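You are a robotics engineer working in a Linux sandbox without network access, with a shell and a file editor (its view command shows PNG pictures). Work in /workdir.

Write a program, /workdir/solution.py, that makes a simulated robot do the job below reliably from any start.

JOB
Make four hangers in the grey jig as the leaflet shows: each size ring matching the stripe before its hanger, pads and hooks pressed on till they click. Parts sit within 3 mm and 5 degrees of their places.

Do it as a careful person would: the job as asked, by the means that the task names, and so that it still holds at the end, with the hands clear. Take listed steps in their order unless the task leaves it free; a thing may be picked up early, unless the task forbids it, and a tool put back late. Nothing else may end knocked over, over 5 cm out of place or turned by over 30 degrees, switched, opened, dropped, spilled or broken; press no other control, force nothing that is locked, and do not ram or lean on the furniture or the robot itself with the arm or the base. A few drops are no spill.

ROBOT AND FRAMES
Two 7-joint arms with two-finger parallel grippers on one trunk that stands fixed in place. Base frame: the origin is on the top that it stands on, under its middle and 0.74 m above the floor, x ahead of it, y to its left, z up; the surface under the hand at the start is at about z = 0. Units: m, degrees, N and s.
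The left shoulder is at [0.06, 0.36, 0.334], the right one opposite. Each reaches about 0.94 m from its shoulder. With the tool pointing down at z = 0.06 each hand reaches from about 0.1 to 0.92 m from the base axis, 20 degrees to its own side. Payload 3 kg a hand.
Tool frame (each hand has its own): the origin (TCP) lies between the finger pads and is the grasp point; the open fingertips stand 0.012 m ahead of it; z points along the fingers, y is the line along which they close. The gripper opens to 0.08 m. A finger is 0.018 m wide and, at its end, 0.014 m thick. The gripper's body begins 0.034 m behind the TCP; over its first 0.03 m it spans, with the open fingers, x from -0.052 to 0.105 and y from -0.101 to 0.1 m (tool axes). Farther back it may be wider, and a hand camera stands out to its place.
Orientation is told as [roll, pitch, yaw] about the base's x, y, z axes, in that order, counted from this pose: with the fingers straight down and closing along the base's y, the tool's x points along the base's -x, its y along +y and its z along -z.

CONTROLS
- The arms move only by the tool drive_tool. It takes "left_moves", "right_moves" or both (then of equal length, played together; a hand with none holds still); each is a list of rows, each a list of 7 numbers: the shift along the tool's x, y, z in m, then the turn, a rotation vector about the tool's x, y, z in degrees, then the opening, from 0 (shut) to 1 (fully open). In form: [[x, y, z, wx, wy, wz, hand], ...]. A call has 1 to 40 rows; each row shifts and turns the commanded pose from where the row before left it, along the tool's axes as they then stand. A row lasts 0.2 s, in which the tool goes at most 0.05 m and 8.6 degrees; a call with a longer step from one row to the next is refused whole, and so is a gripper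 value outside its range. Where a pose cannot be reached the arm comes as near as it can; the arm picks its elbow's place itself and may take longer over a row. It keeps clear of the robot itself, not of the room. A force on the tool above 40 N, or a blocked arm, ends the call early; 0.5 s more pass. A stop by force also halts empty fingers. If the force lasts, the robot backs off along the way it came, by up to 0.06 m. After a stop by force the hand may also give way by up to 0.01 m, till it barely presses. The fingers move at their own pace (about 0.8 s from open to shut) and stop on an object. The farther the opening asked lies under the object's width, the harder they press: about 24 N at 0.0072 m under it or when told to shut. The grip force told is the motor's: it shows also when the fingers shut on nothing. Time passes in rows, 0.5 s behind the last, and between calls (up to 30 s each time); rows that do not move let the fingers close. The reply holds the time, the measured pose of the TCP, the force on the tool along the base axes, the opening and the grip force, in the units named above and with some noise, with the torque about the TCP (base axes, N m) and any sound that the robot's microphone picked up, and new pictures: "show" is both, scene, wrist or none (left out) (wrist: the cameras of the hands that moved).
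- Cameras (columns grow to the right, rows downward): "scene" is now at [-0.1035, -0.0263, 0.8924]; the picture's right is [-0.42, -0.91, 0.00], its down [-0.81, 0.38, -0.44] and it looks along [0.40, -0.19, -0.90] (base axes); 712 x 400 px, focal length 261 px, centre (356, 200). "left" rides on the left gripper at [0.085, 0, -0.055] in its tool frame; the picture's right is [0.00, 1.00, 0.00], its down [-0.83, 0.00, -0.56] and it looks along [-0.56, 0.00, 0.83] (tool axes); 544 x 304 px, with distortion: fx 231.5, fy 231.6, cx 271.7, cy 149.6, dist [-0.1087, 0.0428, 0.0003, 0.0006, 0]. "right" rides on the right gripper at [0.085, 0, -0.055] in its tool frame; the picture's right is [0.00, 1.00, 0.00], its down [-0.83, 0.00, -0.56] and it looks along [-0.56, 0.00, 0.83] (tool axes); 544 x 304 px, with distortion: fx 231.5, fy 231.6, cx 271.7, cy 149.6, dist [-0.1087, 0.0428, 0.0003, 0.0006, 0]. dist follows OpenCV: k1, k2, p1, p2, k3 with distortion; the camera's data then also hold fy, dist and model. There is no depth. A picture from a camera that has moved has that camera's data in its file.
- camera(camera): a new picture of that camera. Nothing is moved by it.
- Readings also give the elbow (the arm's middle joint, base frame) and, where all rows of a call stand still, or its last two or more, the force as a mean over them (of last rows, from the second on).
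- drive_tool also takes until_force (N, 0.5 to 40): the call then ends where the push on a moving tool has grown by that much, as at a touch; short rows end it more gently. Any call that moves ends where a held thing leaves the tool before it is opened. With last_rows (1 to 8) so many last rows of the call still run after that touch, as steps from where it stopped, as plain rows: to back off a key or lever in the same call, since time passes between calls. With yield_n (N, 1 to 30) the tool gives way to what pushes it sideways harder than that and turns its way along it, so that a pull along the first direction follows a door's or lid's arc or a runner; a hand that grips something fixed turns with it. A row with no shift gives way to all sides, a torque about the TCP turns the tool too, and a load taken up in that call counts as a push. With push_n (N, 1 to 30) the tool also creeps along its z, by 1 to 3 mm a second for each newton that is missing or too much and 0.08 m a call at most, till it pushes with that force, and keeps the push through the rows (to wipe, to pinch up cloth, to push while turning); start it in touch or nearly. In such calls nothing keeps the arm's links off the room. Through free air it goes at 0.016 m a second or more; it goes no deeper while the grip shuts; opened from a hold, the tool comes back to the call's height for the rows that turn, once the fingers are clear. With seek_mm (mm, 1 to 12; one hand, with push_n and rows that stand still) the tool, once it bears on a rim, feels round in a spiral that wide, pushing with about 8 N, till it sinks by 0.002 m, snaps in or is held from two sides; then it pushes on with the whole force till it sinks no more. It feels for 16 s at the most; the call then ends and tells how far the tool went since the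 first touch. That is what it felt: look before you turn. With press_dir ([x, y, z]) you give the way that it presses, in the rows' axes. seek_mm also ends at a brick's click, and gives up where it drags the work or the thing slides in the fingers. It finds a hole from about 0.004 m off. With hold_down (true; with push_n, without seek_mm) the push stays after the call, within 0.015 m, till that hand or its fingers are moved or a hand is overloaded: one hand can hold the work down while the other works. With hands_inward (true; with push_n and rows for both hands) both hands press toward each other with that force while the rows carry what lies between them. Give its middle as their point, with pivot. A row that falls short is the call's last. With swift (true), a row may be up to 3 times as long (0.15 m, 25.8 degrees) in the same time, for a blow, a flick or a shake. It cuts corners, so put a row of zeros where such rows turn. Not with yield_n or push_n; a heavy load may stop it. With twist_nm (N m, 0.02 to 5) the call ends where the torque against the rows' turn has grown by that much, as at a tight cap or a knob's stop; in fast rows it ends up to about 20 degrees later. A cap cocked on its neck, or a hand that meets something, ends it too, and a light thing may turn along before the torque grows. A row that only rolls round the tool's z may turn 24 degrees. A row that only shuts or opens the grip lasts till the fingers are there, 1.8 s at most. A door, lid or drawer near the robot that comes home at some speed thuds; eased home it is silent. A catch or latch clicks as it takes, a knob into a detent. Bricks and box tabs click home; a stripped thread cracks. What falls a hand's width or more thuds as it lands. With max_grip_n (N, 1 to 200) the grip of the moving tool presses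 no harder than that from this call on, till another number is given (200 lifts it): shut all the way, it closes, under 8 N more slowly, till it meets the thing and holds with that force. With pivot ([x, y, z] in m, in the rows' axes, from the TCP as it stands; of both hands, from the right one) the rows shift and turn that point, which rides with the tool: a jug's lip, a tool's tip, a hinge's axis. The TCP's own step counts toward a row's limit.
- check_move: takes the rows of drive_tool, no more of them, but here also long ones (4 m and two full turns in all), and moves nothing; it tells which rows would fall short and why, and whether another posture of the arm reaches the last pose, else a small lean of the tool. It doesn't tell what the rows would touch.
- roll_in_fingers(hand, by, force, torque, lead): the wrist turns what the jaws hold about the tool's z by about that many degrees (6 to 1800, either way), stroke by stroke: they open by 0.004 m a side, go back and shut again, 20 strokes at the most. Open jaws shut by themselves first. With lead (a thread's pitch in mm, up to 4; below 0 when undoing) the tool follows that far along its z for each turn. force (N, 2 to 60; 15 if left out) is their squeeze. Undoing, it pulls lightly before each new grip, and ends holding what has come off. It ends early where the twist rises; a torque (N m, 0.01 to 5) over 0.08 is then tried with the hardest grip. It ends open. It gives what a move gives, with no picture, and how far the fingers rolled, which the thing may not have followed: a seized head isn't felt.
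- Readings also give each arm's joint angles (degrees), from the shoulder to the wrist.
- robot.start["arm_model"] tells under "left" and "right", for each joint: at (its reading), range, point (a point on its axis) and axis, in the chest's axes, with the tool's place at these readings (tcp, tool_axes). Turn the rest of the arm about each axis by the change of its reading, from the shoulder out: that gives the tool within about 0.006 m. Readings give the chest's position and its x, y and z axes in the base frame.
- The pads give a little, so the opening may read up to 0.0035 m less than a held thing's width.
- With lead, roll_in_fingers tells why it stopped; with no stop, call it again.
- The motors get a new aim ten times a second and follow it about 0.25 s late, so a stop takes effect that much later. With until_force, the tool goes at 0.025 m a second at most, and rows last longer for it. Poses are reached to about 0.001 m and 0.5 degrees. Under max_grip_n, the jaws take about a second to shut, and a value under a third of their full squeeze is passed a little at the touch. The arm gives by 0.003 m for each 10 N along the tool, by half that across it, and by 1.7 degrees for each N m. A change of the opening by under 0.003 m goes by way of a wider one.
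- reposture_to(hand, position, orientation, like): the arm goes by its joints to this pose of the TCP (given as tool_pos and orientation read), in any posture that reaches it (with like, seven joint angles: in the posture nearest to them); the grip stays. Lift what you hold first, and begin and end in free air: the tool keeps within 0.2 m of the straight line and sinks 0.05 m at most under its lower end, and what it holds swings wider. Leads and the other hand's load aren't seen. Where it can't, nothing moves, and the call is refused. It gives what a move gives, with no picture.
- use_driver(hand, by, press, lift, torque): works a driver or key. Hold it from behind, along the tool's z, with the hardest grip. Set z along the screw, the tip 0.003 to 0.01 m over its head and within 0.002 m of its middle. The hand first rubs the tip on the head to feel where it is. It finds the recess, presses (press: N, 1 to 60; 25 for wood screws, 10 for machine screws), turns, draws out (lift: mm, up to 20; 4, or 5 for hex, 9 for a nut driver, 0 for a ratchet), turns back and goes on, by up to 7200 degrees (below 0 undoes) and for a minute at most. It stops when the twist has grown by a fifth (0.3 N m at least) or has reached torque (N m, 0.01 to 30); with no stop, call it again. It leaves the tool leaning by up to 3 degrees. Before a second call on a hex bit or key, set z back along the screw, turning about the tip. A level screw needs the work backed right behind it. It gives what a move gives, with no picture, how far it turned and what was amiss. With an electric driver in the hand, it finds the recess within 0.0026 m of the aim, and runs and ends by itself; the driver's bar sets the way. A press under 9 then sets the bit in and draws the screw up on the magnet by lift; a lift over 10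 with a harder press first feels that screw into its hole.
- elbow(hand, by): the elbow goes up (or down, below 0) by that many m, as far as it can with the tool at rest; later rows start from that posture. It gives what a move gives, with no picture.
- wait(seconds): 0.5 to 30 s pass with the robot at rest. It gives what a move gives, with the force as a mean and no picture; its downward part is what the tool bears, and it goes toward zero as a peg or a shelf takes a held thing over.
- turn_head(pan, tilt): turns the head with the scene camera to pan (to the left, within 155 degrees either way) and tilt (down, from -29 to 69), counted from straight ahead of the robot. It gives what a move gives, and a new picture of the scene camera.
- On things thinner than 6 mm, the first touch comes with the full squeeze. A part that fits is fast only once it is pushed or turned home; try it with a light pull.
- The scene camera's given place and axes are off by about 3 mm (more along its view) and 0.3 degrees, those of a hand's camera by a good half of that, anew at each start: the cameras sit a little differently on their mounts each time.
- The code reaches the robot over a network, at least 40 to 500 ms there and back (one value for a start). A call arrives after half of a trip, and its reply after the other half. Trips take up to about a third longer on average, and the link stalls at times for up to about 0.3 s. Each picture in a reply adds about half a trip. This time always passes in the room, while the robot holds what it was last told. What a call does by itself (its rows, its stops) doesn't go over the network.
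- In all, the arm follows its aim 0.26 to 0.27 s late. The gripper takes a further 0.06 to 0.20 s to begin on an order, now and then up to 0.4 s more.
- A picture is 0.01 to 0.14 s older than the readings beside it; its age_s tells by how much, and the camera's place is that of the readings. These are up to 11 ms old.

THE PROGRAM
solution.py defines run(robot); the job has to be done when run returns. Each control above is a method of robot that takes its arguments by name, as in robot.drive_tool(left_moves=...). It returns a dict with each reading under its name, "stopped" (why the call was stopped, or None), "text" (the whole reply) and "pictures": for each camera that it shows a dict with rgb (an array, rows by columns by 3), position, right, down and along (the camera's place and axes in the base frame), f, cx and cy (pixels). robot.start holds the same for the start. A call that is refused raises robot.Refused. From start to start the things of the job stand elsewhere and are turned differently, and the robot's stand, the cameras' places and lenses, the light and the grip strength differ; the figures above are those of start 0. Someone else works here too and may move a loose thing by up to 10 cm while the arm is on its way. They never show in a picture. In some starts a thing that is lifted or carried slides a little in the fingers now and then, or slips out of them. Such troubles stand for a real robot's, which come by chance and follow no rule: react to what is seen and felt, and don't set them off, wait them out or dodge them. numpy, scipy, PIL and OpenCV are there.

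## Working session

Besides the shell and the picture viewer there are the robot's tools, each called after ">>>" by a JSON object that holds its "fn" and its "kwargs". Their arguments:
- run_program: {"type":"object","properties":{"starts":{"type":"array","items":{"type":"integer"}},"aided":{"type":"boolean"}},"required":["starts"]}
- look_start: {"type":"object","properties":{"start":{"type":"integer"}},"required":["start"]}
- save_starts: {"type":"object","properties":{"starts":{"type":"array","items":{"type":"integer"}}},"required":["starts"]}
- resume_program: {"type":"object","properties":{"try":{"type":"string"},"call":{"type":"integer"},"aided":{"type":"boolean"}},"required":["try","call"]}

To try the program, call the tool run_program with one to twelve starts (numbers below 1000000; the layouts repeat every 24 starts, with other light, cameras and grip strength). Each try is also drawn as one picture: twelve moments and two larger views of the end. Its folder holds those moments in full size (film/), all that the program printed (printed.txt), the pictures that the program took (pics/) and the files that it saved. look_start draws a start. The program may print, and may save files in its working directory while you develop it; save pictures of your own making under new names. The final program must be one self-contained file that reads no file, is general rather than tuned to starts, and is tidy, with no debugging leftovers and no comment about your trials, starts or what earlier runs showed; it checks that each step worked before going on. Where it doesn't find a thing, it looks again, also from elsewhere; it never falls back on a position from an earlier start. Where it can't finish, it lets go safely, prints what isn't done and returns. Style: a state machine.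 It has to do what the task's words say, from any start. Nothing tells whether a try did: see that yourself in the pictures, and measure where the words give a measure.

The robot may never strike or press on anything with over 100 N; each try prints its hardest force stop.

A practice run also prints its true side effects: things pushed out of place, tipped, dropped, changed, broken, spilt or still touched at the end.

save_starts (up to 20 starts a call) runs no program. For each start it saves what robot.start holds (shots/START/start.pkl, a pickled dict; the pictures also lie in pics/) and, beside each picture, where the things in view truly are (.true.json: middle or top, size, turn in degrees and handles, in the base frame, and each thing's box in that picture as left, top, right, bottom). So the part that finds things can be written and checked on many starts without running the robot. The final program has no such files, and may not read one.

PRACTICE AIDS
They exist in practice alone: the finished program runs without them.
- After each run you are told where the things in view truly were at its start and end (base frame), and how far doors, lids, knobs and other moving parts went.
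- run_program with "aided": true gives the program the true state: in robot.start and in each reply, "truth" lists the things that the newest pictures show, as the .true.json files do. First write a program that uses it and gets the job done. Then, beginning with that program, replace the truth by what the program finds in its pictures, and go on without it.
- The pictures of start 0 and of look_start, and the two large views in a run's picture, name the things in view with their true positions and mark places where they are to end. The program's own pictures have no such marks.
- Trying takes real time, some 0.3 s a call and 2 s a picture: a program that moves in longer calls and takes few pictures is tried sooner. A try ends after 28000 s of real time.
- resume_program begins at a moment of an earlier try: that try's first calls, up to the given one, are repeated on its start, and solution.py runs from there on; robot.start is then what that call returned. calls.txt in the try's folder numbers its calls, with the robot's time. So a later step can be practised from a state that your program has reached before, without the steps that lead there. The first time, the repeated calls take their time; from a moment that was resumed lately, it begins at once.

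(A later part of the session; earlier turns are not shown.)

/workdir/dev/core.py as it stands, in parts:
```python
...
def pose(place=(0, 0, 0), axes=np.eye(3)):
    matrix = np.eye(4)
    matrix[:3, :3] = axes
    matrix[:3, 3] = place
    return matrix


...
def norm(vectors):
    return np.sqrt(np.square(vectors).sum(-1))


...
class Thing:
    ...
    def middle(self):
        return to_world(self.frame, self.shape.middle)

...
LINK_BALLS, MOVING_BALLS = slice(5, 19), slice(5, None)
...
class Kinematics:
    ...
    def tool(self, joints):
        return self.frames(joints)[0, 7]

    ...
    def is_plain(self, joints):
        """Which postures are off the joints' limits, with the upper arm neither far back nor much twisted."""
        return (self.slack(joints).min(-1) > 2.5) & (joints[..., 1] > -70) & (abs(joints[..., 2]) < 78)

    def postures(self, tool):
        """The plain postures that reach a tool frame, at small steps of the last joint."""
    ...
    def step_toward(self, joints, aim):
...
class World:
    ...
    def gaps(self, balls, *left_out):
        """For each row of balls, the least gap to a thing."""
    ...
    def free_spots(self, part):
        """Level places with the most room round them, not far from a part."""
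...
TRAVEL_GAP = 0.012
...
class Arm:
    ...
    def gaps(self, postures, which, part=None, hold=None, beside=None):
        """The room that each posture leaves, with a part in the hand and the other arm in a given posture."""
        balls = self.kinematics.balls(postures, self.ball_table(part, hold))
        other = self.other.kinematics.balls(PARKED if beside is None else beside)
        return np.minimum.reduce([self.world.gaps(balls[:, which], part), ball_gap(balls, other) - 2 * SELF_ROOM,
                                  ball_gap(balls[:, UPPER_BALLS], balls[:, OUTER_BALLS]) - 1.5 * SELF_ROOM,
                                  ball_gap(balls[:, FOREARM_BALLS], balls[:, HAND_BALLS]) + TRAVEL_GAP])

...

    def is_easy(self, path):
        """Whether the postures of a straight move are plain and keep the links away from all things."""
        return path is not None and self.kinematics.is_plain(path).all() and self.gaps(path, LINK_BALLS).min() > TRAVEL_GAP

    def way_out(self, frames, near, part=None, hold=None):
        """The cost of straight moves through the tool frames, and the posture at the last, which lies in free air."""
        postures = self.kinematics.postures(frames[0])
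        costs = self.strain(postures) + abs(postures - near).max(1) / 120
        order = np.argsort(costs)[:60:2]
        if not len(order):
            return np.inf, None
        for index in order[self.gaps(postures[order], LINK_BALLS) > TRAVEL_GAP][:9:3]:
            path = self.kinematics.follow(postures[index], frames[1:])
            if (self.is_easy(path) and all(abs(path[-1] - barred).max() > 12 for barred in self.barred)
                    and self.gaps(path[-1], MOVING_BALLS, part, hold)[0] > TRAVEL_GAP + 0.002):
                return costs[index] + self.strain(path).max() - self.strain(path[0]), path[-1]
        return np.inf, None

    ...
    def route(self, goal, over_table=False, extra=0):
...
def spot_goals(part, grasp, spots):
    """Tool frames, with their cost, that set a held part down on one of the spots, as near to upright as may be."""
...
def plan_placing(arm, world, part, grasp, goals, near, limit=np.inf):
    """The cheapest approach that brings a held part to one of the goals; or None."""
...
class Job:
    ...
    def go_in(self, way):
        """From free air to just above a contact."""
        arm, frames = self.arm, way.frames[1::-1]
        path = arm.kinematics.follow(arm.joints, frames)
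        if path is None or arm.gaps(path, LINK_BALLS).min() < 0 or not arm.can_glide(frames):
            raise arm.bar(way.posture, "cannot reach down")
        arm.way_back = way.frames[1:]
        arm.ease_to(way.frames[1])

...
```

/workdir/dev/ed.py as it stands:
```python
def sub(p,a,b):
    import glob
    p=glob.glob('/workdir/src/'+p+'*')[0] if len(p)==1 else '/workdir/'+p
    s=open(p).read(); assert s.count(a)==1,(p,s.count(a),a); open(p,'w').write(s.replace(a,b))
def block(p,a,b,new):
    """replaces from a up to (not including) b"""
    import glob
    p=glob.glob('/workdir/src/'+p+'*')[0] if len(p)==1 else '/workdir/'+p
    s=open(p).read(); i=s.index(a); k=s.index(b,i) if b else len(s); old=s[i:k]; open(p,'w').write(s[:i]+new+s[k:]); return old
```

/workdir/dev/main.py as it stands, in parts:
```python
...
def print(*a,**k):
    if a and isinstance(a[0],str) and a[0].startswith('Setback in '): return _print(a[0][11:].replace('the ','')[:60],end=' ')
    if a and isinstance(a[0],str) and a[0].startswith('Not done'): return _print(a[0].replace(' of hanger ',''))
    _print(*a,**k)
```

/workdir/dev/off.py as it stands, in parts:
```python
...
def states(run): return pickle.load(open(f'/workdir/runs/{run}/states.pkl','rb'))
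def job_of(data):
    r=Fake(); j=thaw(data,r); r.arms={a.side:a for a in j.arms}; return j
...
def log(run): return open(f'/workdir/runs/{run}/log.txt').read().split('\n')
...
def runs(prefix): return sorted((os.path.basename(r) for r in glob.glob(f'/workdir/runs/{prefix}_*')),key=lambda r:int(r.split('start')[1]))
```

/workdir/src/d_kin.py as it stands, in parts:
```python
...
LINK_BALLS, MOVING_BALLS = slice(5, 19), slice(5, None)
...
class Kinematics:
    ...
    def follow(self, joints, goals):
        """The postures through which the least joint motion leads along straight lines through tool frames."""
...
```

```bash
cd /workdir && cat dev/off.py dev/ed.py dev/main.py dev/rec.py mk.sh build.sh; ls runs | tail -12; df -h /workdir | tail -1
```

```text
from full import *
import glob,os,sys,time,re
np.set_printoptions(precision=3,suppress=True,linewidth=190)
cv2.setNumThreads(1)
class Fake:
    class Refused(Exception): pass
    def __init__(s): s.swings=[]
    def reposture_to(s,hand,position,orientation,like):
        a=s.arms[hand]; s.swings.append((a,a.joints.copy(),np.array(like),a.other.joints.copy()))
        return {'stopped':None,hand+'_tool_pos':position,hand+'_orientation':orientation,hand+'_joint angles':like,hand+'_width':a.width,hand+'_wrist_force':[0,0,0]}
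def states(run): return pickle.load(open(f'/workdir/runs/{run}/states.pkl','rb'))
def job_of(data):
    r=Fake(); j=thaw(data,r); r.arms={a.side:a for a in j.arms}; return j
def job_at(run,n,name=None):
    k,nm,d=[s for s in states(run) if s[0]<=n and (name is None or s[1]==name)][-1]; j=job_of(d); j.n=k; return j
def log(run): return open(f'/workdir/runs/{run}/log.txt').read().split('\n')
def view_at(run,n,job):
    d=pickle.load(open(f'/workdir/runs/{run}/p{n:04d}.pkl','rb')); d['rgb']=cv2.imdecode(d['png'],1); c=d['cam']
    v=View(d,job.robot.arms[c].lens if c!='scene' else Lens()); v.d=d; v.side=c; v.n=n
    if c!='scene': v.tool=v.told@inverse(CAMERA_MOUNT); v.blockers.append(hand_at(v.tool,d['read'][c+'_width'],False))
    return v
def pics(run): return [int(f[-8:-4]) for f in sorted(glob.glob(f'/workdir/runs/{run}/p[0-9]*.pkl'))]
def true_of(v,kind,p,within=.03):
    T=[t for t in v.d['truth'] or [] if t['name'].endswith(kind) and norm(p-t['centre'])<within]
    return min(T,key=lambda t:norm(p-t['centre'])) if T else None
def crop(v,p,things=(),size=.11,px=240,text='',screens=()):
    c=v.project(np.array(p,float)); r=size/2*v.focus[0]/max(to_local(v.frame,p)[2],.03); s=px/(2*r)
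    im=cv2.warpAffine(v.rgb[:,:,::-1],np.array([[s,0,px/2-s*c[0]],[0,s,px/2-s*c[1]]]),(px,px),flags=cv2.INTER_CUBIC)
    im=(255*(np.clip(im,0,255)/max(np.percentile(im,99),1)).clip(0,1)**.7).astype(np.uint8).copy()
    for t in things:
        e=visible_edges(v,t,[k for k in screens if k is not t])
        for q,o in zip((e.pixels-c)*s+px/2,e.outer):
            if 0<=q[0]<px-1 and 0<=q[1]<px-1: im[int(q[1]+.5),int(q[0]+.5)]=(0,255,0) if o else (255,0,255)
    cv2.putText(im,text,(2,11),0,.38,(0,255,255)); return im
def sheet(ims,cols,out='/workdir/v/a.png'):
    ims=list(ims)
    while len(ims)%cols: ims.append(ims[0]*0)
    cv2.imwrite(out,np.vstack([np.hstack(ims[i:i+cols]) for i in range(0,len(ims),cols)]))
def runs(prefix): return sorted((os.path.basename(r) for r in glob.glob(f'/workdir/runs/{prefix}_*')),key=lambda r:int(r.split('start')[1]))
def sub(p,a,b):
    import glob
    p=glob.glob('/workdir/src/'+p+'*')[0] if len(p)==1 else '/workdir/'+p
    s=open(p).read(); assert s.count(a)==1,(p,s.count(a),a); open(p,'w').write(s.replace(a,b))
def block(p,a,b,new):
    """replaces from a up to (not including) b"""
    import glob
    p=glob.glob('/workdir/src/'+p+'*')[0] if len(p)==1 else '/workdir/'+p
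    s=open(p).read(); i=s.index(a); k=s.index(b,i) if b else len(s); old=s[i:k]; open(p,'w').write(s[:i]+new+s[k:]); return old


# ---- dev only
import io, traceback, base64, zlib
np.set_printoptions(precision=4,suppress=True,linewidth=200)
def _named(): 
    G=globals(); d={k:v for k,v in G.items() if isinstance(v,Shape)}; d.update(SHAPES); d.update({k:v for k,v in G.items() if isinstance(v,type) and k in('Thing','Seat','Grasp','Approach','World','Arm','Kinematics','Lens','Job','Shape','Transfer')}); return d
def freeze(job):
    ids={id(v):k for k,v in _named().items()}; ids[id(job.robot)]='robot'
    class P(pickle.Pickler):
        def persistent_id(s,o): return 'view' if isinstance(o,View) else ids.get(id(o))
    b=io.BytesIO(); P(b).dump(job); return zlib.compress(b.getvalue())
def thaw(data,robot):
    N=_named(); N['robot']=robot; N['view']=None
    class U(pickle.Unpickler):
        def persistent_load(s,k): return N[k]
    return U(io.BytesIO(zlib.decompress(data))).load()
def _truth(robot,part):
    T=[t for t in getattr(robot,'truth',None) or [] if t['name'].endswith(part.kind)]
    if not T: return ''
    t=min(T,key=lambda t:norm(part.middle-t['centre'])); return f"TRUE d{((t['centre']-part.middle)*1000).round(1)} yaw{t['yaw']:.0f} tilt{t['tilt']}"
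def _desc(p): return f"{p.colour}{p.kind}{p.middle.round(3)} yaw{heading(p.frame[:,0]):.0f} tilt{p.tilt:.0f} c{p.certainty:.2f}" if p else ''
STATES='find_station survey search choose inspect plan pick lift carry insert set_down release verify recover final_check finish check_hold'.split()
def _wrap(name):
    f=getattr(Job,name)
    def g(self,*a,**k):
        r=self.robot
        if not hasattr(r,'note'): return f(self,*a,**k)
        r.states.append((r.n,name,freeze(self))); c=_time.process_time()
        try: out=f(self,*a,**k)
        except Trouble as e:
            r.note('TROUBLE',name,e,_desc(self.part),self.part and _truth(r,self.part)); print(f'[{r.n}]',end=' '); raise
        ex=''
        if name=='plan' and out.__name__=='pick':
            ex=f"{self.arm.side} w{self.grasp.width*1000:.0f} open{self.picking.opening*1000:.0f} rough{self.grasp.rough} lean{[round(angle_between(x.frames[0][:3,2],-Z)) for x in(self.picking,self.placing)]} -> {self.placing.seat.label if self.placing.seat else 'STAGE'} {self.goal[:3,3].round(3)}"
            if not self.placing.seat: print(f'[{r.n}] stage {self.part.kind} t{self.part.tilt:.0f}',end=' ')
        if name in('survey','search'): ex=f"missing {[k for k in KIT if self.world.missing(k)]}"
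        r.note(name,'>',getattr(out,'__name__',out),f'cpu{_time.process_time()-c:.1f}',_desc(self.part),_truth(r,self.part) if self.part and name in('inspect','check_hold','release','verify') else '',ex)
        if name=='choose': pickle.dump(r.states,open('states.pkl','wb'))
        return out
    g.__name__=name; setattr(Job,name,g)
for _n in STATES:
    if hasattr(Job,_n): _wrap(_n)
RESUME=None
def run(robot):
    cv2.setNumThreads(1)
    robot=Rec(robot); robot.states=[]
    try:
        if RESUME:
            job=thaw(base64.b64decode(RESUME[1]),robot); robot.n=RESUME[2]+1
            for a in job.arms: a.read(robot.start)
            job.run(getattr(job,RESUME[0]))
        else:
            job=Job(robot); job.run(job.find_station)
    except Exception: print(traceback.format_exc()[-900:])
    pickle.dump(robot.states,open('states.pkl','wb'))
    print('calls',robot.n,'real',round(_time.time()-robot.t0),'cpu',round(_time.process_time()-robot.c0))
MOST_SETBACKS=25
_print=print
def print(*a,**k):
    if a and isinstance(a[0],str) and a[0].startswith('Setback in '): return _print(a[0][11:].replace('the ','')[:60],end=' ')
    if a and isinstance(a[0],str) and a[0].startswith('Not done'): return _print(a[0].replace(' of hanger ',''))
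    _print(*a,**k)


import pickle, time as _time
class Rec:
    """dev only: records pictures with readings"""
    def __init__(s,robot):
        s._r=robot; s.start=robot.start; s.Refused=robot.Refused; s.n=0; s.last=robot.start; s.t0=_time.time(); s.c0=_time.process_time()
        if 'arm_model' not in s.start:
            s.start=dict(robot.wait(seconds=.5)); s.start['pictures']={}
            rng=[[-164,164],[-99,99],[-164,164],[6,174],[-164,164],[-33,179],[-209,119]]
            s.start['arm_model']={h:{'point':[[.06,y,0]],'range':rng} for h,y in(('left',.36),('right',-.36))}
        s.log=open('log.txt','w')
    def __getattr__(s,name):
        f=getattr(s._r,name)
        def call(**k):
            s.n+=1
            try: r=f(**k)
            except s.Refused as e:
                print(s.n,name,'REFUSED',e,k.get('hand'),np.round(k.get('like',[])).astype(int).tolist(),file=s.log,flush=True); raise
            if 'left_width' in r: s.last={a:b for a,b in r.items() if a not in('pictures','truth','text')}
            for c,p in (r.get('pictures') or {}).items():
                d={a:b for a,b in p.items() if a!='rgb'}; d['png']=cv2.imencode('.png',np.asarray(p['rgb']))[1]; d['truth']=r.get('truth'); d['read']=s.last; d['cam']=c
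                pickle.dump(d,open(f'p{s.n:04d}.pkl','wb'))
            h=k.get('hand') or k.get('camera') or ('left' if 'left_moves' in k else 'right')
            ex={a:b for a,b in r.items() if not a.startswith(('left_','right_','chest','head ','time','text','stopped','pictures','truth','stops','every')) and 'allow' not in a}
            o={a:b for a,b in k.items() if a not in('left_moves','right_moves','hand','position','orientation','like','camera','press_dir')}
            print(s.n,name[:5],h[0],o or '',*[r.get(a,'') for a in('time_s',h+'_tool_pos',h+'_orientation',h+'_wrist_force',h+'_width')],(r.get('stopped') or '')[:110],ex or '',(f"off{abs(np.subtract(k['like'],r[h+'_joint angles'])).max():.0f} "+str(np.round(r[h+'_joint angles']).astype(int).tolist())) if name=='reposture_to' else '',file=s.log,flush=True)
            s.reply=r
            if r.get('pictures'): s.truth=r.get('truth')
            return r
        return call
    def note(s,*a): print('#',*a,file=s.log,flush=True)
#!/bin/bash
cd /workdir; ./build.sh; cat dev/core.py dev/rec.py dev/main.py > solution.py; cp solution.py dev/full.py; python -c "import solution"
#!/bin/bash
# build.sh -> dev/core.py (library)
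cd /workdir; cat src/[a-z]_*.py > dev/core.py
022_start6
023_start3
024_start3
025_start3
026_start0
026_start2
026_start20
026_start21
026_start4
026_start5
026_start6
026_start7
/dev/vda        252G  3.4G   78G   5% /
```

```bash
cd /workdir/dev && export OMP_NUM_THREADS=1 OPENBLAS_NUM_THREADS=1 && cat > q1.py <<'E'
from off import *
for run in runs('026')[:4]:
    S=states(run)
    k=0
    for i,(n,name,d) in enumerate(S):
        if name=='recover' and S[i-1][1] in('check_hold','carry'):
            j=job_of(d); arm=j.arm
            if not arm or not arm.held: continue
            frames=j.placing.frames[1::-1]
            path=arm.kinematics.follow(arm.joints,frames)
            print(run,n,path is None, path is not None and (arm.gaps(path,LINK_BALLS).min().round(4),arm.gaps(path,LINK_BALLS,arm.held,arm.hold).min().round(4)))
            k+=1
            if k>2: break
E
python q1.py; grep -n "BALLS" ../src/d_kin.py; sed -n 1,45p ../src/d_kin.py
```

```text
026_start0 60 False (np.float64(-0.023), np.float64(0.05))
026_start0 60 False (np.float64(0.0104), np.float64(0.0104))
026_start0 60 False (np.float64(0.0104), np.float64(0.0104))
026_start2 60 False (np.float64(-0.0219), np.float64(0.05))
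026_start2 62 False (np.float64(-0.0238), np.float64(0.0209))
026_start2 98 False (np.float64(0.0389), np.float64(0.05))
026_start4 59 False (np.float64(-0.0339), np.float64(0.05))
026_start4 63 False (np.float64(-0.0484), np.float64(0.0308))
026_start4 86 False (np.float64(-0.0365), np.float64(0.05))
026_start5 59 False (np.float64(-0.0157), np.float64(0.05))
026_start5 60 False (np.float64(-0.022), np.float64(0.0252))
026_start5 82 False (np.float64(-0.0206), np.float64(0.05))
9:BALLS = np.array(
19:UPPER_BALLS, FOREARM_BALLS, OUTER_BALLS, HAND_BALLS = slice(0, 6), slice(10, 14), slice(13, None), slice(19, None)
20:LINK_BALLS, MOVING_BALLS = slice(5, 19), slice(5, None)
59:    def balls(self, joints, table=BALLS):
# ------------------------------------------------------------------------------------------------ arm kinematics

UPPER_ARM, ELBOW_OFFSET, FOREARM, WRIST_OFFSET, HAND_LENGTH = 0.316, 0.0825, 0.384, 0.088, 0.207
JOINT_FRAMES = [pose(), pose(axes=turn(X, -90)), pose((0, -UPPER_ARM, 0), turn(X, 90)),
                pose((ELBOW_OFFSET, 0, 0), turn(X, 90)), pose((-ELBOW_OFFSET, FOREARM, 0), turn(X, -90)),
                pose(axes=turn(X, 90)), pose((WRIST_OFFSET, 0, 0), turn(X, 90))]

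# Balls that cover the links: joint frame (7 is the tool's), x, y, z, radius.
BALLS = np.array(
    [(0, 0, -0.07, 0, 0.06), (1, 0, 0, 0.07, 0.06), (1, 0, 0, 0, 0.06), (1, 0, -0.07, 0.04, 0.058),
     (1, 0, -0.14, 0, 0.06), (2, 0, 0, -0.1, 0.06), (2, 0.03, 0.04, -0.04, 0.055), (3, 0, 0, -0.055, 0.056),
     (3, 0, 0, 0.055, 0.056), (3, -0.06, 0.06, 0.02, 0.058),
     (4, 0, 0, -0.26, 0.058), (4, 0, 0.02, -0.2, 0.055), (4, 0, 0.075, -0.14, 0.036), (4, 0, 0.085, -0.08, 0.038),
     (4, 0, 0.075, 0, 0.055), (5, 0, 0, 0, 0.055), (5, 0.088, 0.03, 0, 0.054), (5, 0.088, -0.03, 0, 0.05),
     (7, 0, 0, -0.13, 0.048), (7, 0, 0.07, -0.13, 0.03), (7, 0, -0.07, -0.13, 0.03), (7, 0.092, 0, -0.068, 0.023),
     (7, -0.038, 0, -0.066, 0.026)]
    + [(7, 0, y, z, 0.03) for y in np.linspace(-0.082, 0.082, 6) for z in (-0.057, -0.098)]
    + [(7, 0, y, -0.006, 0.022) for y in np.linspace(-0.045, 0.045, 5)])
UPPER_BALLS, FOREARM_BALLS, OUTER_BALLS, HAND_BALLS = slice(0, 6), slice(10, 14), slice(13, None), slice(19, None)
LINK_BALLS, MOVING_BALLS = slice(5, 19), slice(5, None)


def about_z(angles):
    frames = np.tile(np.eye(4), (len(angles), 1, 1))
    frames[:, 0, 0] = frames[:, 1, 1] = np.cos(angles)
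    frames[:, 1, 0] = np.sin(angles)
    frames[:, 0, 1] = -np.sin(angles)
    return frames


def ball_gap(a, b):
    """The least gap between two sets of balls (..., n, 4)."""
    apart = norm(a[..., :, None, :3] - b[..., None, :, :3]) - a[..., :, None, 3] - b[..., None, :, 3]
    return apart.min((-1, -2))


class Kinematics:
    """Forward and inverse kinematics of one arm, in the degrees of its joint readings."""

    def __init__(self, side, start):
        model = start["arm_model"][side]
        mirror = -1 if side == "left" else 1
        self.shoulder = np.add(model["point"][0], start["chest position"])
        self.low, self.high = np.array(model["range"], float).T
        self.sign = np.array([mirror, 1, mirror, -1, mirror, -1, mirror])
```

```bash
cd /workdir/dev && cat lg.py; python lg.py 026_start0 52 75 | cut -c1-230
```

```text
import sys,re
run,a,b=sys.argv[1],int(sys.argv[2]),int(sys.argv[3]); mode=sys.argv[4] if len(sys.argv)>4 else 'all'; n=0
for l in open(f'/workdir/runs/{run}/log.txt'):
    if l[0].isdigit(): n=int(l.split()[0])
    if not a<=n<=b or 'camer' in l or 'REFUSED' in l or l.startswith(('# choose','# pick >','# carry >','# recover','# set_down','# insert >')): continue
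    if mode=='#' and (l[0]!='#' or 'check_hold' in l): continue
    if mode=='d' and ' repos ' in l: continue
    l=re.sub(r'cpu[\d.]+ |\{.until_force.: \d\}|the force on the tool |stopped in row |\(\w+ hand\): ','',l.strip()); l=re.sub(r' +',' ',l).replace(', ',',')
    print((f'{n}' if l[0]=='#' else '')+l[:150])
52 check l
53 drive l 100.7 [0.3448,0.1449,0.098] [-0.1,0.1,-89.9] [0.5,0.8,-0.1] 0.0216
55 drive l 103.5 [0.3466,0.1451,0.062] [-0.1,0.1,-89.8] [-0.3,0.3,0.2] 0.0216
56 drive l {'max_grip_n': 200} 104.7 [0.3465,0.1449,0.0621] [0.4,-0.1,-89.9] [0.1,0.0,-0.4] 0.0115
57 drive l 106.9 [0.3451,0.144,0.0979] [0.0,0.0,-89.9] [0.1,0.4,-0.3] 0.0115
58 drive l 108.2 [0.3455,0.1438,0.1397] [0.0,0.0,-89.9] [0.2,0.0,-0.1] 0.0115
58# lift > carry body[0.345 0.144 0.051] yaw-90 tilt0 c0.62
59 repos l 109.8 [0.4215,0.004,0.2057] [2.8,2.3,-89.4] [0.2,-0.6,-0.5] 0.0115 off3 [59,4,-14,135,-4,41,-41]
60 repos l 111.5 [0.4183,-0.1608,0.1401] [0.1,0.2,-89.9] [0.4,0.3,-0.6] 0.0115 off1 [58,28,-2,109,1,43,-35]
60# check_hold > None body[ 0.418 -0.161 0.129] yaw-90 tilt0 c0.62 TRUE d[ 15.7 306.2 -78. ] yaw-90 tilt0
60# TROUBLE carry the left arm cannot reach down body[ 0.418 -0.161 0.129] yaw-90 tilt0 c0.62 TRUE d[ 15.7 306.2 -78. ] yaw-90 tilt0
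60# check_hold > None body[ 0.418 -0.161 0.129] yaw-90 tilt0 c0.62 TRUE d[ 15.7 306.2 -78. ] yaw-90 tilt0
60# TROUBLE carry the left arm has no free path body[ 0.418 -0.161 0.129] yaw-90 tilt0 c0.62 TRUE d[ 15.7 306.2 -78. ] yaw-90 tilt0
60# check_hold > None body[ 0.418 -0.161 0.129] yaw-90 tilt0 c0.62 TRUE d[ 15.7 306.2 -78. ] yaw-90 tilt0
60# TROUBLE carry the left arm has no free path body[ 0.418 -0.161 0.129] yaw-90 tilt0 c0.62 TRUE d[ 15.7 306.2 -78. ] yaw-90 tilt0
60# check_hold > None body[ 0.418 -0.161 0.129] yaw-90 tilt0 c0.62 TRUE d[ 15.7 306.2 -78. ] yaw-90 tilt0
61 repos l 118.2 [0.136,-0.0761,0.19] [-34.9,-3.2,-100.8] [-0.1,-0.2,-0.2] 0.0115 off0 [65,4,5,136,35,62,-56]
62 repos l 120.4 [0.1039,-0.1259,0.1992] [-0.4,-32.9,-134.8] [-0.5,-0.5,-0.8] 0.0115 off16 [70,-1,12,146,63,30,-107]
62# check_hold > None body[ 0.099 -0.13 0.19 ] yaw-135 tilt33 c0.62 TRUE d[ 202.7 275.4 -139.1] yaw-90 tilt0
63 check l
64 drive l 123.7 [0.1054,-0.126,0.1499] [0.1,-33.1,-135.1] [0.3,0.9,-0.6] 0.0115
64# check_hold > None body[ 0.101 -0.131 0.141] yaw-135 tilt33 c0.62 TRUE d[201.1 275.5 -89.8] yaw-90 tilt0
65 drive l 125.5 [0.1042,-0.1263,0.1231] [0.1,-33.0,-135.2] [0.0,-0.9,-1.0] 0.0115
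66 drive l 128.5 [0.1037,-0.1264,0.1156] [0.1,-33.0,-135.1] [-0.3,0.5,0.0] 0.0115 12 changed by as much as was asked; the commanded pose now l
67 drive l {'max_grip_n': 200} 129.5 [0.1037,-0.1264,0.1156] [0.1,-33.0,-135.1] [-0.3,0.8,0.8] 0.0277
68 drive l 131.1 [0.105,-0.1248,0.1994] [0.1,-32.9,-135.0] [-0.3,0.4,0.0] 0.0277
68# release > choose body[ 0.099 -0.131 0.043] yaw-135 tilt0 c0.62 TRUE d[202.8 275.9 8. ] yaw-90 tilt0
69 repos l 133.7 [0.1102,-0.1122,0.1444] [0.1,-0.1,-119.9] [0.8,-0.6,-0.2] 0.0277 off4 [73,7,10,142,-2,31,-34]
71 repos l 136.8 [0.0869,0.148,0.4387] [-3.4,-2.1,154.1] [0.4,-0.8,0.1] 0.0277 off0 [83,-62,0,150,0,96,-123]
72 repos l 139.6 [0.0943,-0.1235,0.1466] [-0.2,17.0,120.0] [-0.4,-0.1,-0.6] 0.0277 off1 [75,6,8,148,-36,13,-123]
73# inspect > plan body[ 0.097 -0.134 0.043] yaw-135 tilt0 c0.49 TRUE d[-0. 0.7 0. ] yaw-135 tilt0
73# plan > pick body[ 0.097 -0.134 0.043] yaw-135 tilt0 c0.49 left w12 open28 roughFalse lean[12,12] -> body of hanger 1 [ 0.419 -0.16 0.012]
74 repos l 143.3 [0.0868,0.1481,0.4383] [-3.4,-2.0,154.4] [0.5,-0.9,0.3] 0.0277 off0 [83,-62,0,150,0,96,-123]
75 repos l 146.9 [0.0865,0.148,0.4385] [-0.1,4.0,-82.9] [0.0,-0.5,-0.1] 0.0277 off2 [81,-62,1,150,1,96,-2]
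```

```bash
cd /workdir/dev && export OMP_NUM_THREADS=1 OPENBLAS_NUM_THREADS=1 && grep -n "is_easy" ../src/*.py && python - <<'E'
from ed import *
block('m','    def is_easy(','    def way_out','')
sub('m','''        for index in order[self.gaps(postures[order], LINK_BALLS) > TRAVEL_GAP][:9:3]:
            path = self.kinematics.follow(postures[index], frames[1:])
            if (self.is_easy(path) and all(abs(path[-1] - barred).max() > 12 for barred in self.barred)
                    and self.gaps''','''        for index in order[self.gaps(postures[order], LINK_BALLS, part, hold) > TRAVEL_GAP][:9:3]:
            path = self.kinematics.follow(postures[index], frames[1:])
            if (path is not None and self.kinematics.is_plain(path).all()
                    and all(abs(path[-1] - barred).max() > 12 for barred in self.barred)
                    and self.gaps(path, LINK_BALLS, part, hold).min() > TRAVEL_GAP
                    and self.gaps''')
sub('z','arm.gaps(path, LINK_BALLS).min() < 0','arm.gaps(path, LINK_BALLS, arm.held, arm.hold).min() < 0')
E
cd .. && ./mk.sh && cd dev && cat > q2.py <<'E'
from off import *
for run in runs('026')[:3]:
    S=states(run)
    for i,(n,name,d) in enumerate(S):
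        if name=='recover':
            j=job_of(d); arm=j.arm; part=j.part; w=j.world
            j.grasp = replace(j.grasp, tool=arm.tool, frame=arm.tool @ arm.hold)
            sp=w.free_spots(part); print(run,n,'jig',w.jig.middle,'boards',[(b.kind,b.middle[:2]) for b in w.boards]); print(np.array(sp))
            for k in range(4):
                t=time.process_time()
                goals = spot_goals(part, j.grasp, sp)
                pl = plan_placing(arm, w, part, j.grasp, goals, arm.joints)
                if not pl: print('none'); break
                P=replace(part,frame=pl.frames[0]@arm.hold)
                r=arm.route(pl.posture,True); r2=arm.route(pl.posture)
                print(round(pl.cost,1),P.middle,P.tilt,pl.posture.round(),r and len(r),r2 and len(r2),arm.gaps(pl.posture,MOVING_BALLS,arm.held,arm.hold,arm.other.joints),arm.gaps(arm.joints,MOVING_BALLS,arm.held,arm.hold,arm.other.joints),arm.other.joints,time.process_time()-t)
                arm.barred.append(pl.posture)
            break
E
python q2.py
```

```text
../src/m_arm.py:66:    def is_easy(self, path):
../src/m_arm.py:79:            if (self.is_easy(path) and all(abs(path[-1] - barred).max() > 12 for barred in self.barred)
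026_start0 60 jig [ 0.335 -0.16   0.011] boards [('rack', array([0.344, 0.145])), ('board', array([ 0.33 , -0.466]))]
[[ 0.28  -0.51   0.008]
 [ 0.1   -0.13  -0.   ]
 [ 0.14   0.13  -0.   ]
 [ 0.38  -0.39   0.008]
 [ 0.02  -0.61  -0.   ]
 [ 0.359  0.35  -0.   ]]
8.2 [0.14  0.13  0.043] 0.00011459347208369784 [  2.  11.  76. 149. 159. -30.   6.] None None [0.036] [0.039] [-35.3 -62.    0.2 149.9   0.2  96.1  -0.1] 1.046762439
8.3 [0.14  0.13  0.043] 0.00011459347208369784 [ 140.   11.  -76.  149. -158.  -30.  -45.] None None [0.042] [0.039] [-35.3 -62.    0.2 149.9   0.2  96.1  -0.1] 1.0465923719999999
38.7 [ 0.1   -0.13   0.106] 32.90012215523504 [  54.   -1.   28.  146.   64.   30. -108.] None None [0.03] [0.039] [-35.3 -62.    0.2 149.9   0.2  96.1  -0.1] 1.4964450029999998
38.8 [ 0.1  -0.13  0.11] 35.900122155216216 [  82.   -2.   -0.  146.   68.   31. -112.] None None [0.021] [0.039] [-35.3 -62.    0.2 149.9   0.2  96.1  -0.1] 1.2308014390000004
026_start2 60 jig [ 0.335 -0.159  0.011] boards [('rack', array([0.344, 0.146])), ('board', array([ 0.33 , -0.464]))]
[[ 0.16  -0.129 -0.   ]
 [ 0.36  -0.509  0.008]
 [ 0.04  -0.689 -0.   ]
 [ 0.16   0.131 -0.   ]
 [ 0.36   0.351 -0.   ]
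 [ 0.16  -0.509 -0.   ]]
30.5 [ 0.16  -0.129  0.126] 50.00007698381096 [ 28.  -3.  31. 146.  74.  53.  48.] 1 1 [0.021] [0.016] [-35.4 -62.2   0.3 150.1   0.1  95.9   0. ] 0.5520077219999999
31.3 [ 0.16  -0.129  0.11 ] 35.99992301644293 [  59.   -5.   28.  150.  107.    4. -108.] 3 3 [0.016] [0.016] [-35.4 -62.2   0.3 150.1   0.1  95.9   0. ] 0.8863480040000002
31.3 [ 0.16  -0.129  0.106] 32.999923016461665 [  8.  -2.  49. 154. -85. -18.  57.] 1 1 [0.032] [0.016] [-35.4 -62.2   0.3 150.1   0.1  95.9   0. ] 0.5280845349999996
32.2 [ 0.16  -0.129  0.126] 50.00007698381096 [112. -13. -35. 151. 153.  10.  13.] None None [0.018] [0.016] [-35.4 -62.2   0.3 150.1   0.1  95.9   0. ] 1.3791251320000004
026_start4 59 jig [ 0.335 -0.16   0.011] boards [('rack', array([0.344, 0.145])), ('board', array([ 0.33 , -0.465]))]
[[ 0.16  -0.13  -0.   ]
 [ 0.16   0.11  -0.   ]
 [ 0.26  -0.69  -0.   ]
 [ 0.02  -0.65  -0.   ]
 [ 0.28  -0.39   0.008]
 [ 0.32  -0.55   0.008]]
31.2 [ 0.16  -0.13   0.106] 33.00002902271081 [ 27.  -2.  30. 154. -87. -18.  59.] 1 1 [0.031] [0.016] [-35.2 -61.8   0.1 149.8   0.2  96.1  -0.1] 0.37826598900000086
30.5 [ 0.16  -0.13   0.126] 49.99997097756181 [ 50.  -3.   9. 146.  72.  52.  49.] 1 1 [0.02] [0.016] [-35.2 -61.8   0.1 149.8   0.2  96.1  -0.1] 0.44791044099999944
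30.1 [0.16  0.11  0.126] 49.99997097756181 [ 60.  -5.  16. 143.  -9.  90. -10.] 1 1 [0.05] [0.016] [-35.2 -61.8   0.1 149.8   0.2  96.1  -0.1] 0.6130354370000006
30.5 [0.16  0.11  0.126] 49.99997097756181 [ 20.  -8.  56. 143.  -6.  90. -14.] 1 1 [0.038] [0.016] [-35.2 -61.8   0.1 149.8   0.2  96.1  -0.1] 0.6157169140000001
```

>>> {"fn": "run_program", "kwargs": {"starts": [0,5], "aided": true}}

```text
start 0: the program ran to its end; ended at 1277 s after 789 calls; force stops 0; side effects: none; picture: runs/027_start0/film.png
truly, at the start (base frame, m): white hanger body middle [0.302, 0.145, 0.051], turned -90.0 degrees; yellow size ring middle [0.199, 0.141, 0.006], turned -90.0 degrees; white hanger body middle [0.346, 0.145, 0.051], turned -90.0 degrees; red size ring middle [0.167, 0.002, 0.006], turned 124.0 degrees; white hanger body middle [0.39, 0.145, 0.051], turned -90.0 degrees; green size ring middle [0.211, 0.271, 0.01], turned 31.0 degrees; white hanger body middle [0.434, 0.145, 0.051], turned -90.0 degrees; blue size ring middle [0.25, 0.04, 0.014], turned 93.0 degrees; grey shoulder pad middle [0.178, -0.25, 0.009], turned -15.0 degrees; black swivel hook middle [0.312, -0.342, 0.043], turned 19.0 degrees; grey shoulder pad middle [0.284, -0.695, 0.009], turned 0.0 degrees; grey shoulder pad middle [0.164, -0.144, 0.009], turned -17.0 degrees; black swivel hook middle [0.39, -0.68, 0.035], turned -46.0 degrees; grey shoulder pad middle [0.356, -0.498, 0.017], turned 60.0 degrees; grey shoulder pad middle [0.182, -0.312, 0.009], turned 52.0 degrees; grey shoulder pad middle [0.312, -0.413, 0.017], turned -44.0 degrees
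truly, at the end (base frame, m): white hanger body middle [0.307, -0.16, 0.055], turned -90.0 degrees; yellow size ring middle [0.251, -0.16, 0.08], turned -87.0 degrees; white hanger body middle [0.419, -0.16, 0.055], turned -90.0 degrees; red size ring middle [0.307, -0.16, 0.08], turned 126.0 degrees; white hanger body middle [0.363, -0.16, 0.055], turned -90.0 degrees; green size ring middle [0.363, -0.16, 0.08], turned 11.0 degrees; white hanger body middle [0.251, -0.16, 0.055], turned -90.0 degrees; blue size ring middle [0.419, -0.161, 0.08], turned 103.0 degrees; grey shoulder pad middle [0.363, -0.26, 0.039], turned 90.0 degrees; grey shoulder pad middle [0.307, -0.26, 0.039], turned -90.0 degrees; black swivel hook middle [0.363, -0.16, 0.121], turned -90.0 degrees; grey shoulder pad middle [0.419, -0.06, 0.039], turned 90.0 degrees; grey shoulder pad middle [0.251, -0.06, 0.039], turned -90.0 degrees; black swivel hook middle [0.307, -0.16, 0.121], turned -90.0 degrees; grey shoulder pad middle [0.307, -0.06, 0.039], turned 90.0 degrees; grey shoulder pad middle [0.363, -0.06, 0.039], turned 89.0 degrees
[172] carry: right arm cannot reach down [210] stage pad t0 [346] stage pad t0 [403] pick: left arm cannot reach down [462] stage pad t0 [507] stage pad t0 [735] stage hook t0 All four hangers are made.
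calls 789 real 902 cpu 142

start 5: the program ran to its end; ended at 1594 s after 752 calls; force stops 0; side effects: none; picture: runs/027_start5/film.png
truly, at the start (base frame, m): white hanger body middle [0.302, 0.345, 0.051], turned -90.0 degrees; yellow size ring middle [0.487, 0.355, 0.01], turned -90.0 degrees; white hanger body middle [0.346, 0.345, 0.051], turned -90.0 degrees; white hanger body middle [0.39, 0.345, 0.051], turned -90.0 degrees; white hanger body middle [0.434, 0.345, 0.051], turned -90.0 degrees; blue size ring middle [0.243, 0.243, 0.014], turned 93.0 degrees; grey shoulder pad middle [0.359, -0.193, 0.017], turned 66.0 degrees; grey shoulder pad middle [0.281, -0.475, 0.009], turned 37.0 degrees; black swivel hook middle [0.083, -0.04, 0.035], turned 130.0 degrees; grey shoulder pad middle [0.25, -0.338, 0.017], turned -3.0 degrees; grey shoulder pad middle [0.15, -0.164, 0.009], turned 52.0 degrees; black swivel hook middle [0.467, -0.233, 0.035], turned -28.0 degrees; grey shoulder pad middle [0.35, -0.323, 0.017], turned -10.0 degrees; black swivel hook middle [0.425, -0.476, 0.035], turned -53.0 degrees; grey shoulder pad middle [0.338, -0.384, 0.017], turned -110.0 degrees; grey shoulder pad middle [0.202, -0.259, 0.012], turned 66.0 degrees
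truly, at the end (base frame, m): white hanger body middle [0.307, 0.04, 0.055], turned -90.0 degrees; yellow size ring middle [0.252, 0.041, 0.08], turned 122.0 degrees; white hanger body middle [0.419, 0.04, 0.055], turned -90.0 degrees; red size ring middle [0.306, 0.039, 0.08], turned 158.0 degrees; white hanger body middle [0.251, 0.04, 0.055], turned -90.0 degrees; green size ring middle [0.363, 0.04, 0.08], turned -25.0 degrees; white hanger body middle [0.363, 0.04, 0.055], turned -90.0 degrees; blue size ring middle [0.419, 0.04, 0.08], turned 95.0 degrees; grey shoulder pad middle [0.307, 0.14, 0.039], turned 89.0 degrees; grey shoulder pad middle [0.363, -0.06, 0.039], turned 90.0 degrees; black swivel hook middle [0.363, 0.04, 0.121], turned -90.0 degrees; grey shoulder pad middle [0.419, -0.06, 0.039], turned -90.0 degrees; grey shoulder pad middle [0.419, 0.14, 0.039], turned 90.0 degrees; black swivel hook middle [0.307, 0.04, 0.121], turned -90.0 degrees; grey shoulder pad middle [0.251, 0.14, 0.039], turned 90.0 degrees; grey shoulder pad middle [0.307, -0.06, 0.039], turned -90.0 degrees
[113] carry: right arm cannot reach down [201] pick: right arm cannot reach down [211] pick: pad is not where it was [275] pick: right arm cannot reach down [329] stage pad t21 [408] stage pad t0 [483] stage ring t0 [585] stage hook t96 [607] stage hook t96 All four hangers are made.
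calls 752 real 991 cpu 131
```

```bash
cd /workdir/dev && cp -r ../src ../src_027 && export OMP_NUM_THREADS=1 OPENBLAS_NUM_THREADS=1 && sed -n 46,119p ../src/d_kin.py; cat > q1.py <<'E'
from off import *
for run in runs(sys.argv[1]):
    S=states(run); L=log(run); n=0
    for i,l in enumerate(L):
        if l[:1].isdigit(): n=int(l.split()[0])
        if 'cannot reach down' in l:
            j=job_of([s for s in S if s[0]==n and s[1]=='recover'][0][2]); arm=j.arm
            way=j.placing if arm.held else j.picking
            frames=way.frames[1::-1]
            path=arm.kinematics.follow(arm.joints,frames)
            print(run,n,arm.side,'planned',way.posture.round(),'is',arm.joints.round(),'end',path is not None and (path[-1].round(),arm.gaps(path,LINK_BALLS,arm.held,arm.hold).min().round(4)), frames[1][:3,3])
            print('   ',[x[:400] for x in L[i-3:i] if 'check' in x[:12] and x[0]!='#'])
E
python q1.py 027; sed -n 172,173p ../runs/027_start0/calls.txt | cut -c1-700
```

```text
        self.zero = np.array([0, 0, 0, 0, 0, 180, 180])

    def frames(self, joints):
        """The seven joint frames and the tool's frame for each row of joint angles."""
        angles = np.radians(np.atleast_2d(joints) * self.sign + self.zero)
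        frames = [pose(self.shoulder)]
        for joint, angle in zip(JOINT_FRAMES, angles.T):
            frames.append(frames[-1] @ joint @ about_z(angle))
        return np.stack(frames[1:] + [frames[-1] @ pose((0, 0, HAND_LENGTH))], axis=1)

    def tool(self, joints):
        return self.frames(joints)[0, 7]

    def balls(self, joints, table=BALLS):
        frames = self.frames(joints)[:, table[:, 0].astype(int)]
        centres = np.einsum("nkij,kj->nki", frames[..., :3, :3], table[:, 1:4]) + frames[..., :3, 3]
        return np.concatenate([centres, np.broadcast_to(table[:, 4:], centres.shape[:2] + (1,))], axis=2)

    def slack(self, joints):
        return np.minimum(joints - self.low, self.high - joints)

    def is_plain(self, joints):
        """Which postures are off the joints' limits, with the upper arm neither far back nor much twisted."""
        return (self.slack(joints).min(-1) > 2.5) & (joints[..., 1] > -70) & (abs(joints[..., 2]) < 78)

    def postures(self, tool):
        """The plain postures that reach a tool frame, at small steps of the last joint."""
        last = np.radians(np.arange(self.low[6], self.high[6], 2.0) * self.sign[6] + self.zero[6])
        wrist = tool @ pose((0, 0, -HAND_LENGTH)) @ about_z(-last) @ inverse(JOINT_FRAMES[6])
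        back = np.einsum("nji,nj->ni", wrist[:, :3, :3], self.shoulder - wrist[:, :3, 3])
        upper, fore = np.hypot(UPPER_ARM, ELBOW_OFFSET), np.hypot(FOREARM, ELBOW_OFFSET)
        found = []
        with np.errstate(invalid="ignore", divide="ignore"):
            inner = np.arccos((upper ** 2 + fore ** 2 - norm(back) ** 2) / (2 * upper * fore))
            q4 = inner - np.pi - np.arctan(ELBOW_OFFSET / UPPER_ARM) - np.arctan(ELBOW_OFFSET / FOREARM)
            side = ELBOW_OFFSET * (1 - np.cos(q4)) - UPPER_ARM * np.sin(q4)
            along = ELBOW_OFFSET * np.sin(q4) - UPPER_ARM * np.cos(q4) - FOREARM
            twist = np.arcsin(back[:, 2] / side)
            for q5 in (twist, np.pi - twist):
                q6 = np.arctan2(along, side * np.cos(q5)) - np.arctan2(back[:, 1], back[:, 0])
                lower = (JOINT_FRAMES[3] @ about_z(q4) @ JOINT_FRAMES[4] @ about_z(q5) @ JOINT_FRAMES[5] @ about_z(q6))
                axes = wrist[:, :3, :3] @ lower[:, :3, :3].transpose(0, 2, 1)
                for way in (1, -1):
                    q1 = np.arctan2(way * axes[:, 1, 2], way * axes[:, 0, 2])
                    q3 = np.arctan2(way * axes[:, 2, 1], -way * axes[:, 2, 0])
                    found.append(np.column_stack([q1, way * np.arccos(axes[:, 2, 2]), q3, q4, q5, q6, last]))
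        joints = (np.degrees(np.vstack(found)) - self.zero) * self.sign
        joints = joints[np.isfinite(joints).all(1)]
        joints = (joints - self.low) % 360 + self.low
        return joints[self.is_plain(joints)]

    def follow(self, joints, goals):
        """The postures through which the least joint motion leads along straight lines through tool frames."""
        path = [joints]
        for goal in goals:
            start = self.tool(path[-1])
            shift, rotation = goal[:3, 3] - start[:3, 3], spin_of(goal[:3, :3] @ start[:3, :3].T)
            count = int(max(norm(shift) / 0.02, norm(rotation) / 0.1)) + 1
            for part in list(np.arange(1, count + 1) / count) + [1.0]:
                aim = pose(start[:3, 3] + part * shift, spin(part * rotation) @ start[:3, :3])
                path.append(self.step_toward(path[-1], aim))
            if norm(self.tool(path[-1])[:3, 3] - goal[:3, 3]) > 0.001:
                return None

    def step_toward(self, joints, aim):
        frames = self.frames(joints)[0]
        axes, here = frames[:7, :3, 2], frames[7]
        jacobian = np.hstack([np.cross(axes, here[:3, 3] - frames[:7, :3, 3]), axes]).T
        error = np.concatenate([aim[:3, 3] - here[:3, 3], spin_of(aim[:3, :3] @ here[:3, :3].T)])
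        change = jacobian.T @ np.linalg.solve(jacobian @ jacobian.T + 1e-5 * np.eye(6), error)
        return joints + np.degrees(change) * self.sign


027_start0 172 right planned [-27.  -8.  52. 170.  22.  16. -87.] is [-28.  -8.  53. 170.  22.  17. -87.] end False [ 0.363 -0.26   0.044]
    []
027_start0 403 left planned [ -8.  -6.  57. 168.  18.  16. -58.] is [ -5.  -5.  53. 168.  15.  16. -56.] end False [0.299 0.129 0.022]
    []
027_start5 113 right planned [ -24.   27.   66.  150.  -57.    6. -177.] is [ -24.   28.   66.  150.  -59.    7. -175.] end False [0.307 0.04  0.067]
    []
027_start5 201 right planned [ -41.    6.  -10.  159. -138.  -20.   52.] is [ -38.    6.  -14.  159. -137.  -20.   50.] end False [ 0.28  -0.475  0.016]
    []
027_start5 275 right planned [ 14.  -6. -44. 170. -16.  16. -30.] is [ 13.  -6. -43. 170. -16.  16. -30.] end False [ 0.351 -0.499  0.014]
    []
172 296.8 s reposture_to
173 299.3 s reposture_to
```

```bash
cd /workdir/dev && export OMP_NUM_THREADS=1 OPENBLAS_NUM_THREADS=1 && cat > q1.py <<'E'
from off import *
for run in runs(sys.argv[1]):
    S=states(run); L=log(run); n=0
    for i,l in enumerate(L):
        if l[:1].isdigit(): n=int(l.split()[0])
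        if 'cannot reach down' in l:
            j=job_of([s for s in S if s[0]==n and s[1]=='recover'][0][2]); arm=j.arm; K=arm.kinematics
            way=j.placing if arm.held else j.picking
            print(run,n,[f[:3,3] for f in way.frames],K.tool(arm.joints)[:3,3],K.shoulder)
            q=arm.joints
            for a,b in ((way.frames[2],way.frames[1]),(way.frames[1],way.frames[0])):
              for t in np.linspace(0,1,21):
                aim=pose(a[:3,3]*(1-t)+b[:3,3]*t,b[:3,:3]); q=K.step_toward(q,aim); q=K.step_toward(q,aim)
                fr=K.frames(q)[0]; ax=fr[:7,:3,2]; J=np.hstack([np.cross(ax,fr[7][:3,3]-fr[:7,:3,3]),ax]).T
                if round(t*20)%10==0: print('   ',q.round(),norm(K.tool(q)[:3,3]-aim[:3,3]).round(4),np.linalg.svd(J)[1][-1].round(3))
E
python q1.py 027
```

```text
027_start0 172 [array([ 0.363, -0.26 ,  0.044]), array([ 0.363, -0.26 ,  0.079]), array([ 0.363, -0.26 ,  0.099])] [ 0.363 -0.259  0.1  ] [ 0.06  -0.36   0.334]
    [-28.  -8.  53. 170.  22.  16. -87.] 0.0 0.053
    [-32.  -4.  55. 170.  15.  13. -82.] 0.0 0.034
    [-38.   0.  56. 170.  -1.  10. -71.] 0.0 0.018
    [-38.   0.  56. 170.  -1.  10. -71.] 0.0 0.018
    [-29.   7.  37. 167. -33.   8. -48.] 0.0 0.029
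    [-18.  12.  23. 165. -50.   6. -36.] 0.0 0.041
027_start0 403 [array([0.299, 0.129, 0.022]), array([0.299, 0.129, 0.057]), array([0.299, 0.129, 0.099])] [0.299 0.129 0.099] [0.06  0.36  0.334]
    [ -4.  -5.  53. 168.  16.  16. -57.] 0.0 0.045
    [-10.   3.  51. 167. -13.  11. -37.] 0.0 0.023
    [  1.  10.  33. 165. -37.   9. -19.] 0.0 0.04
    [  1.  10.  33. 165. -37.   9. -19.] 0.0 0.04
    [ 10.  14.  22. 162. -49.   7. -10.] 0.0 0.049
    [ 17.  19.  13. 159. -59.   5.  -1.] 0.0 0.052
027_start5 113 [array([0.307, 0.04 , 0.067]), array([0.307, 0.04 , 0.102]), array([0.307, 0.04 , 0.14 ])] [0.307 0.04  0.14 ] [ 0.06  -0.36   0.334]
    [ -24.   28.   66.  150.  -59.    7. -175.] 0.0 0.069
    [ -15.   27.   57.  148.  -64.    3. -171.] 0.0 0.061
    [  -6.   27.   46.  146.  -70.   -0. -165.] 0.0 0.05
    [  -6.   27.   46.  146.  -70.   -0. -165.] 0.0 0.05
    [   4.   28.   36.  143.  -78.   -4. -157.] 0.0 0.035
    [  13.   30.   26.  138.  -95.   -7. -140.] 0.0 0.02
027_start5 201 [array([ 0.28 , -0.475,  0.016]), array([ 0.28 , -0.475,  0.051]), array([ 0.28 , -0.475,  0.101])] [ 0.28  -0.476  0.101] [ 0.06  -0.36   0.334]
    [ -37.    6.  -14.  159. -137.  -20.   50.] 0.0 0.056
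    [ -47.   10.   -8.  162. -122.  -16.   30.] 0.0 0.033
    [ -86.   16.   26.  166. -108.   -5.   10.] 0.0 0.023
    [ -86.   16.   26.  166. -108.   -5.   10.] 0.0 0.023
    [ -94.   23.   33.  163. -117.    1.   17.] 0.0 0.058
    [ -97.   30.   35.  161. -122.    5.   19.] 0.0 0.084
027_start5 275 [array([ 0.351, -0.499,  0.014]), array([ 0.351, -0.499,  0.049]), array([ 0.351, -0.499,  0.099])] [ 0.352 -0.498  0.1  ] [ 0.06  -0.36   0.334]
    [ 13.  -6. -43. 170. -16.  16. -30.] 0.0 0.059
    [ 19.   3. -42. 169.  11.   9. -48.] 0.0 0.025
    [  7.  10. -22. 166.  39.   6. -69.] 0.0 0.04
    [  7.  10. -22. 166.  39.   6. -69.] 0.0 0.04
    [ -3.  15. -10. 163.  50.   3. -78.] 0.0 0.046
    [-11.  19.  -1. 160.  58.   0. -85.] 0.0 0.046
```

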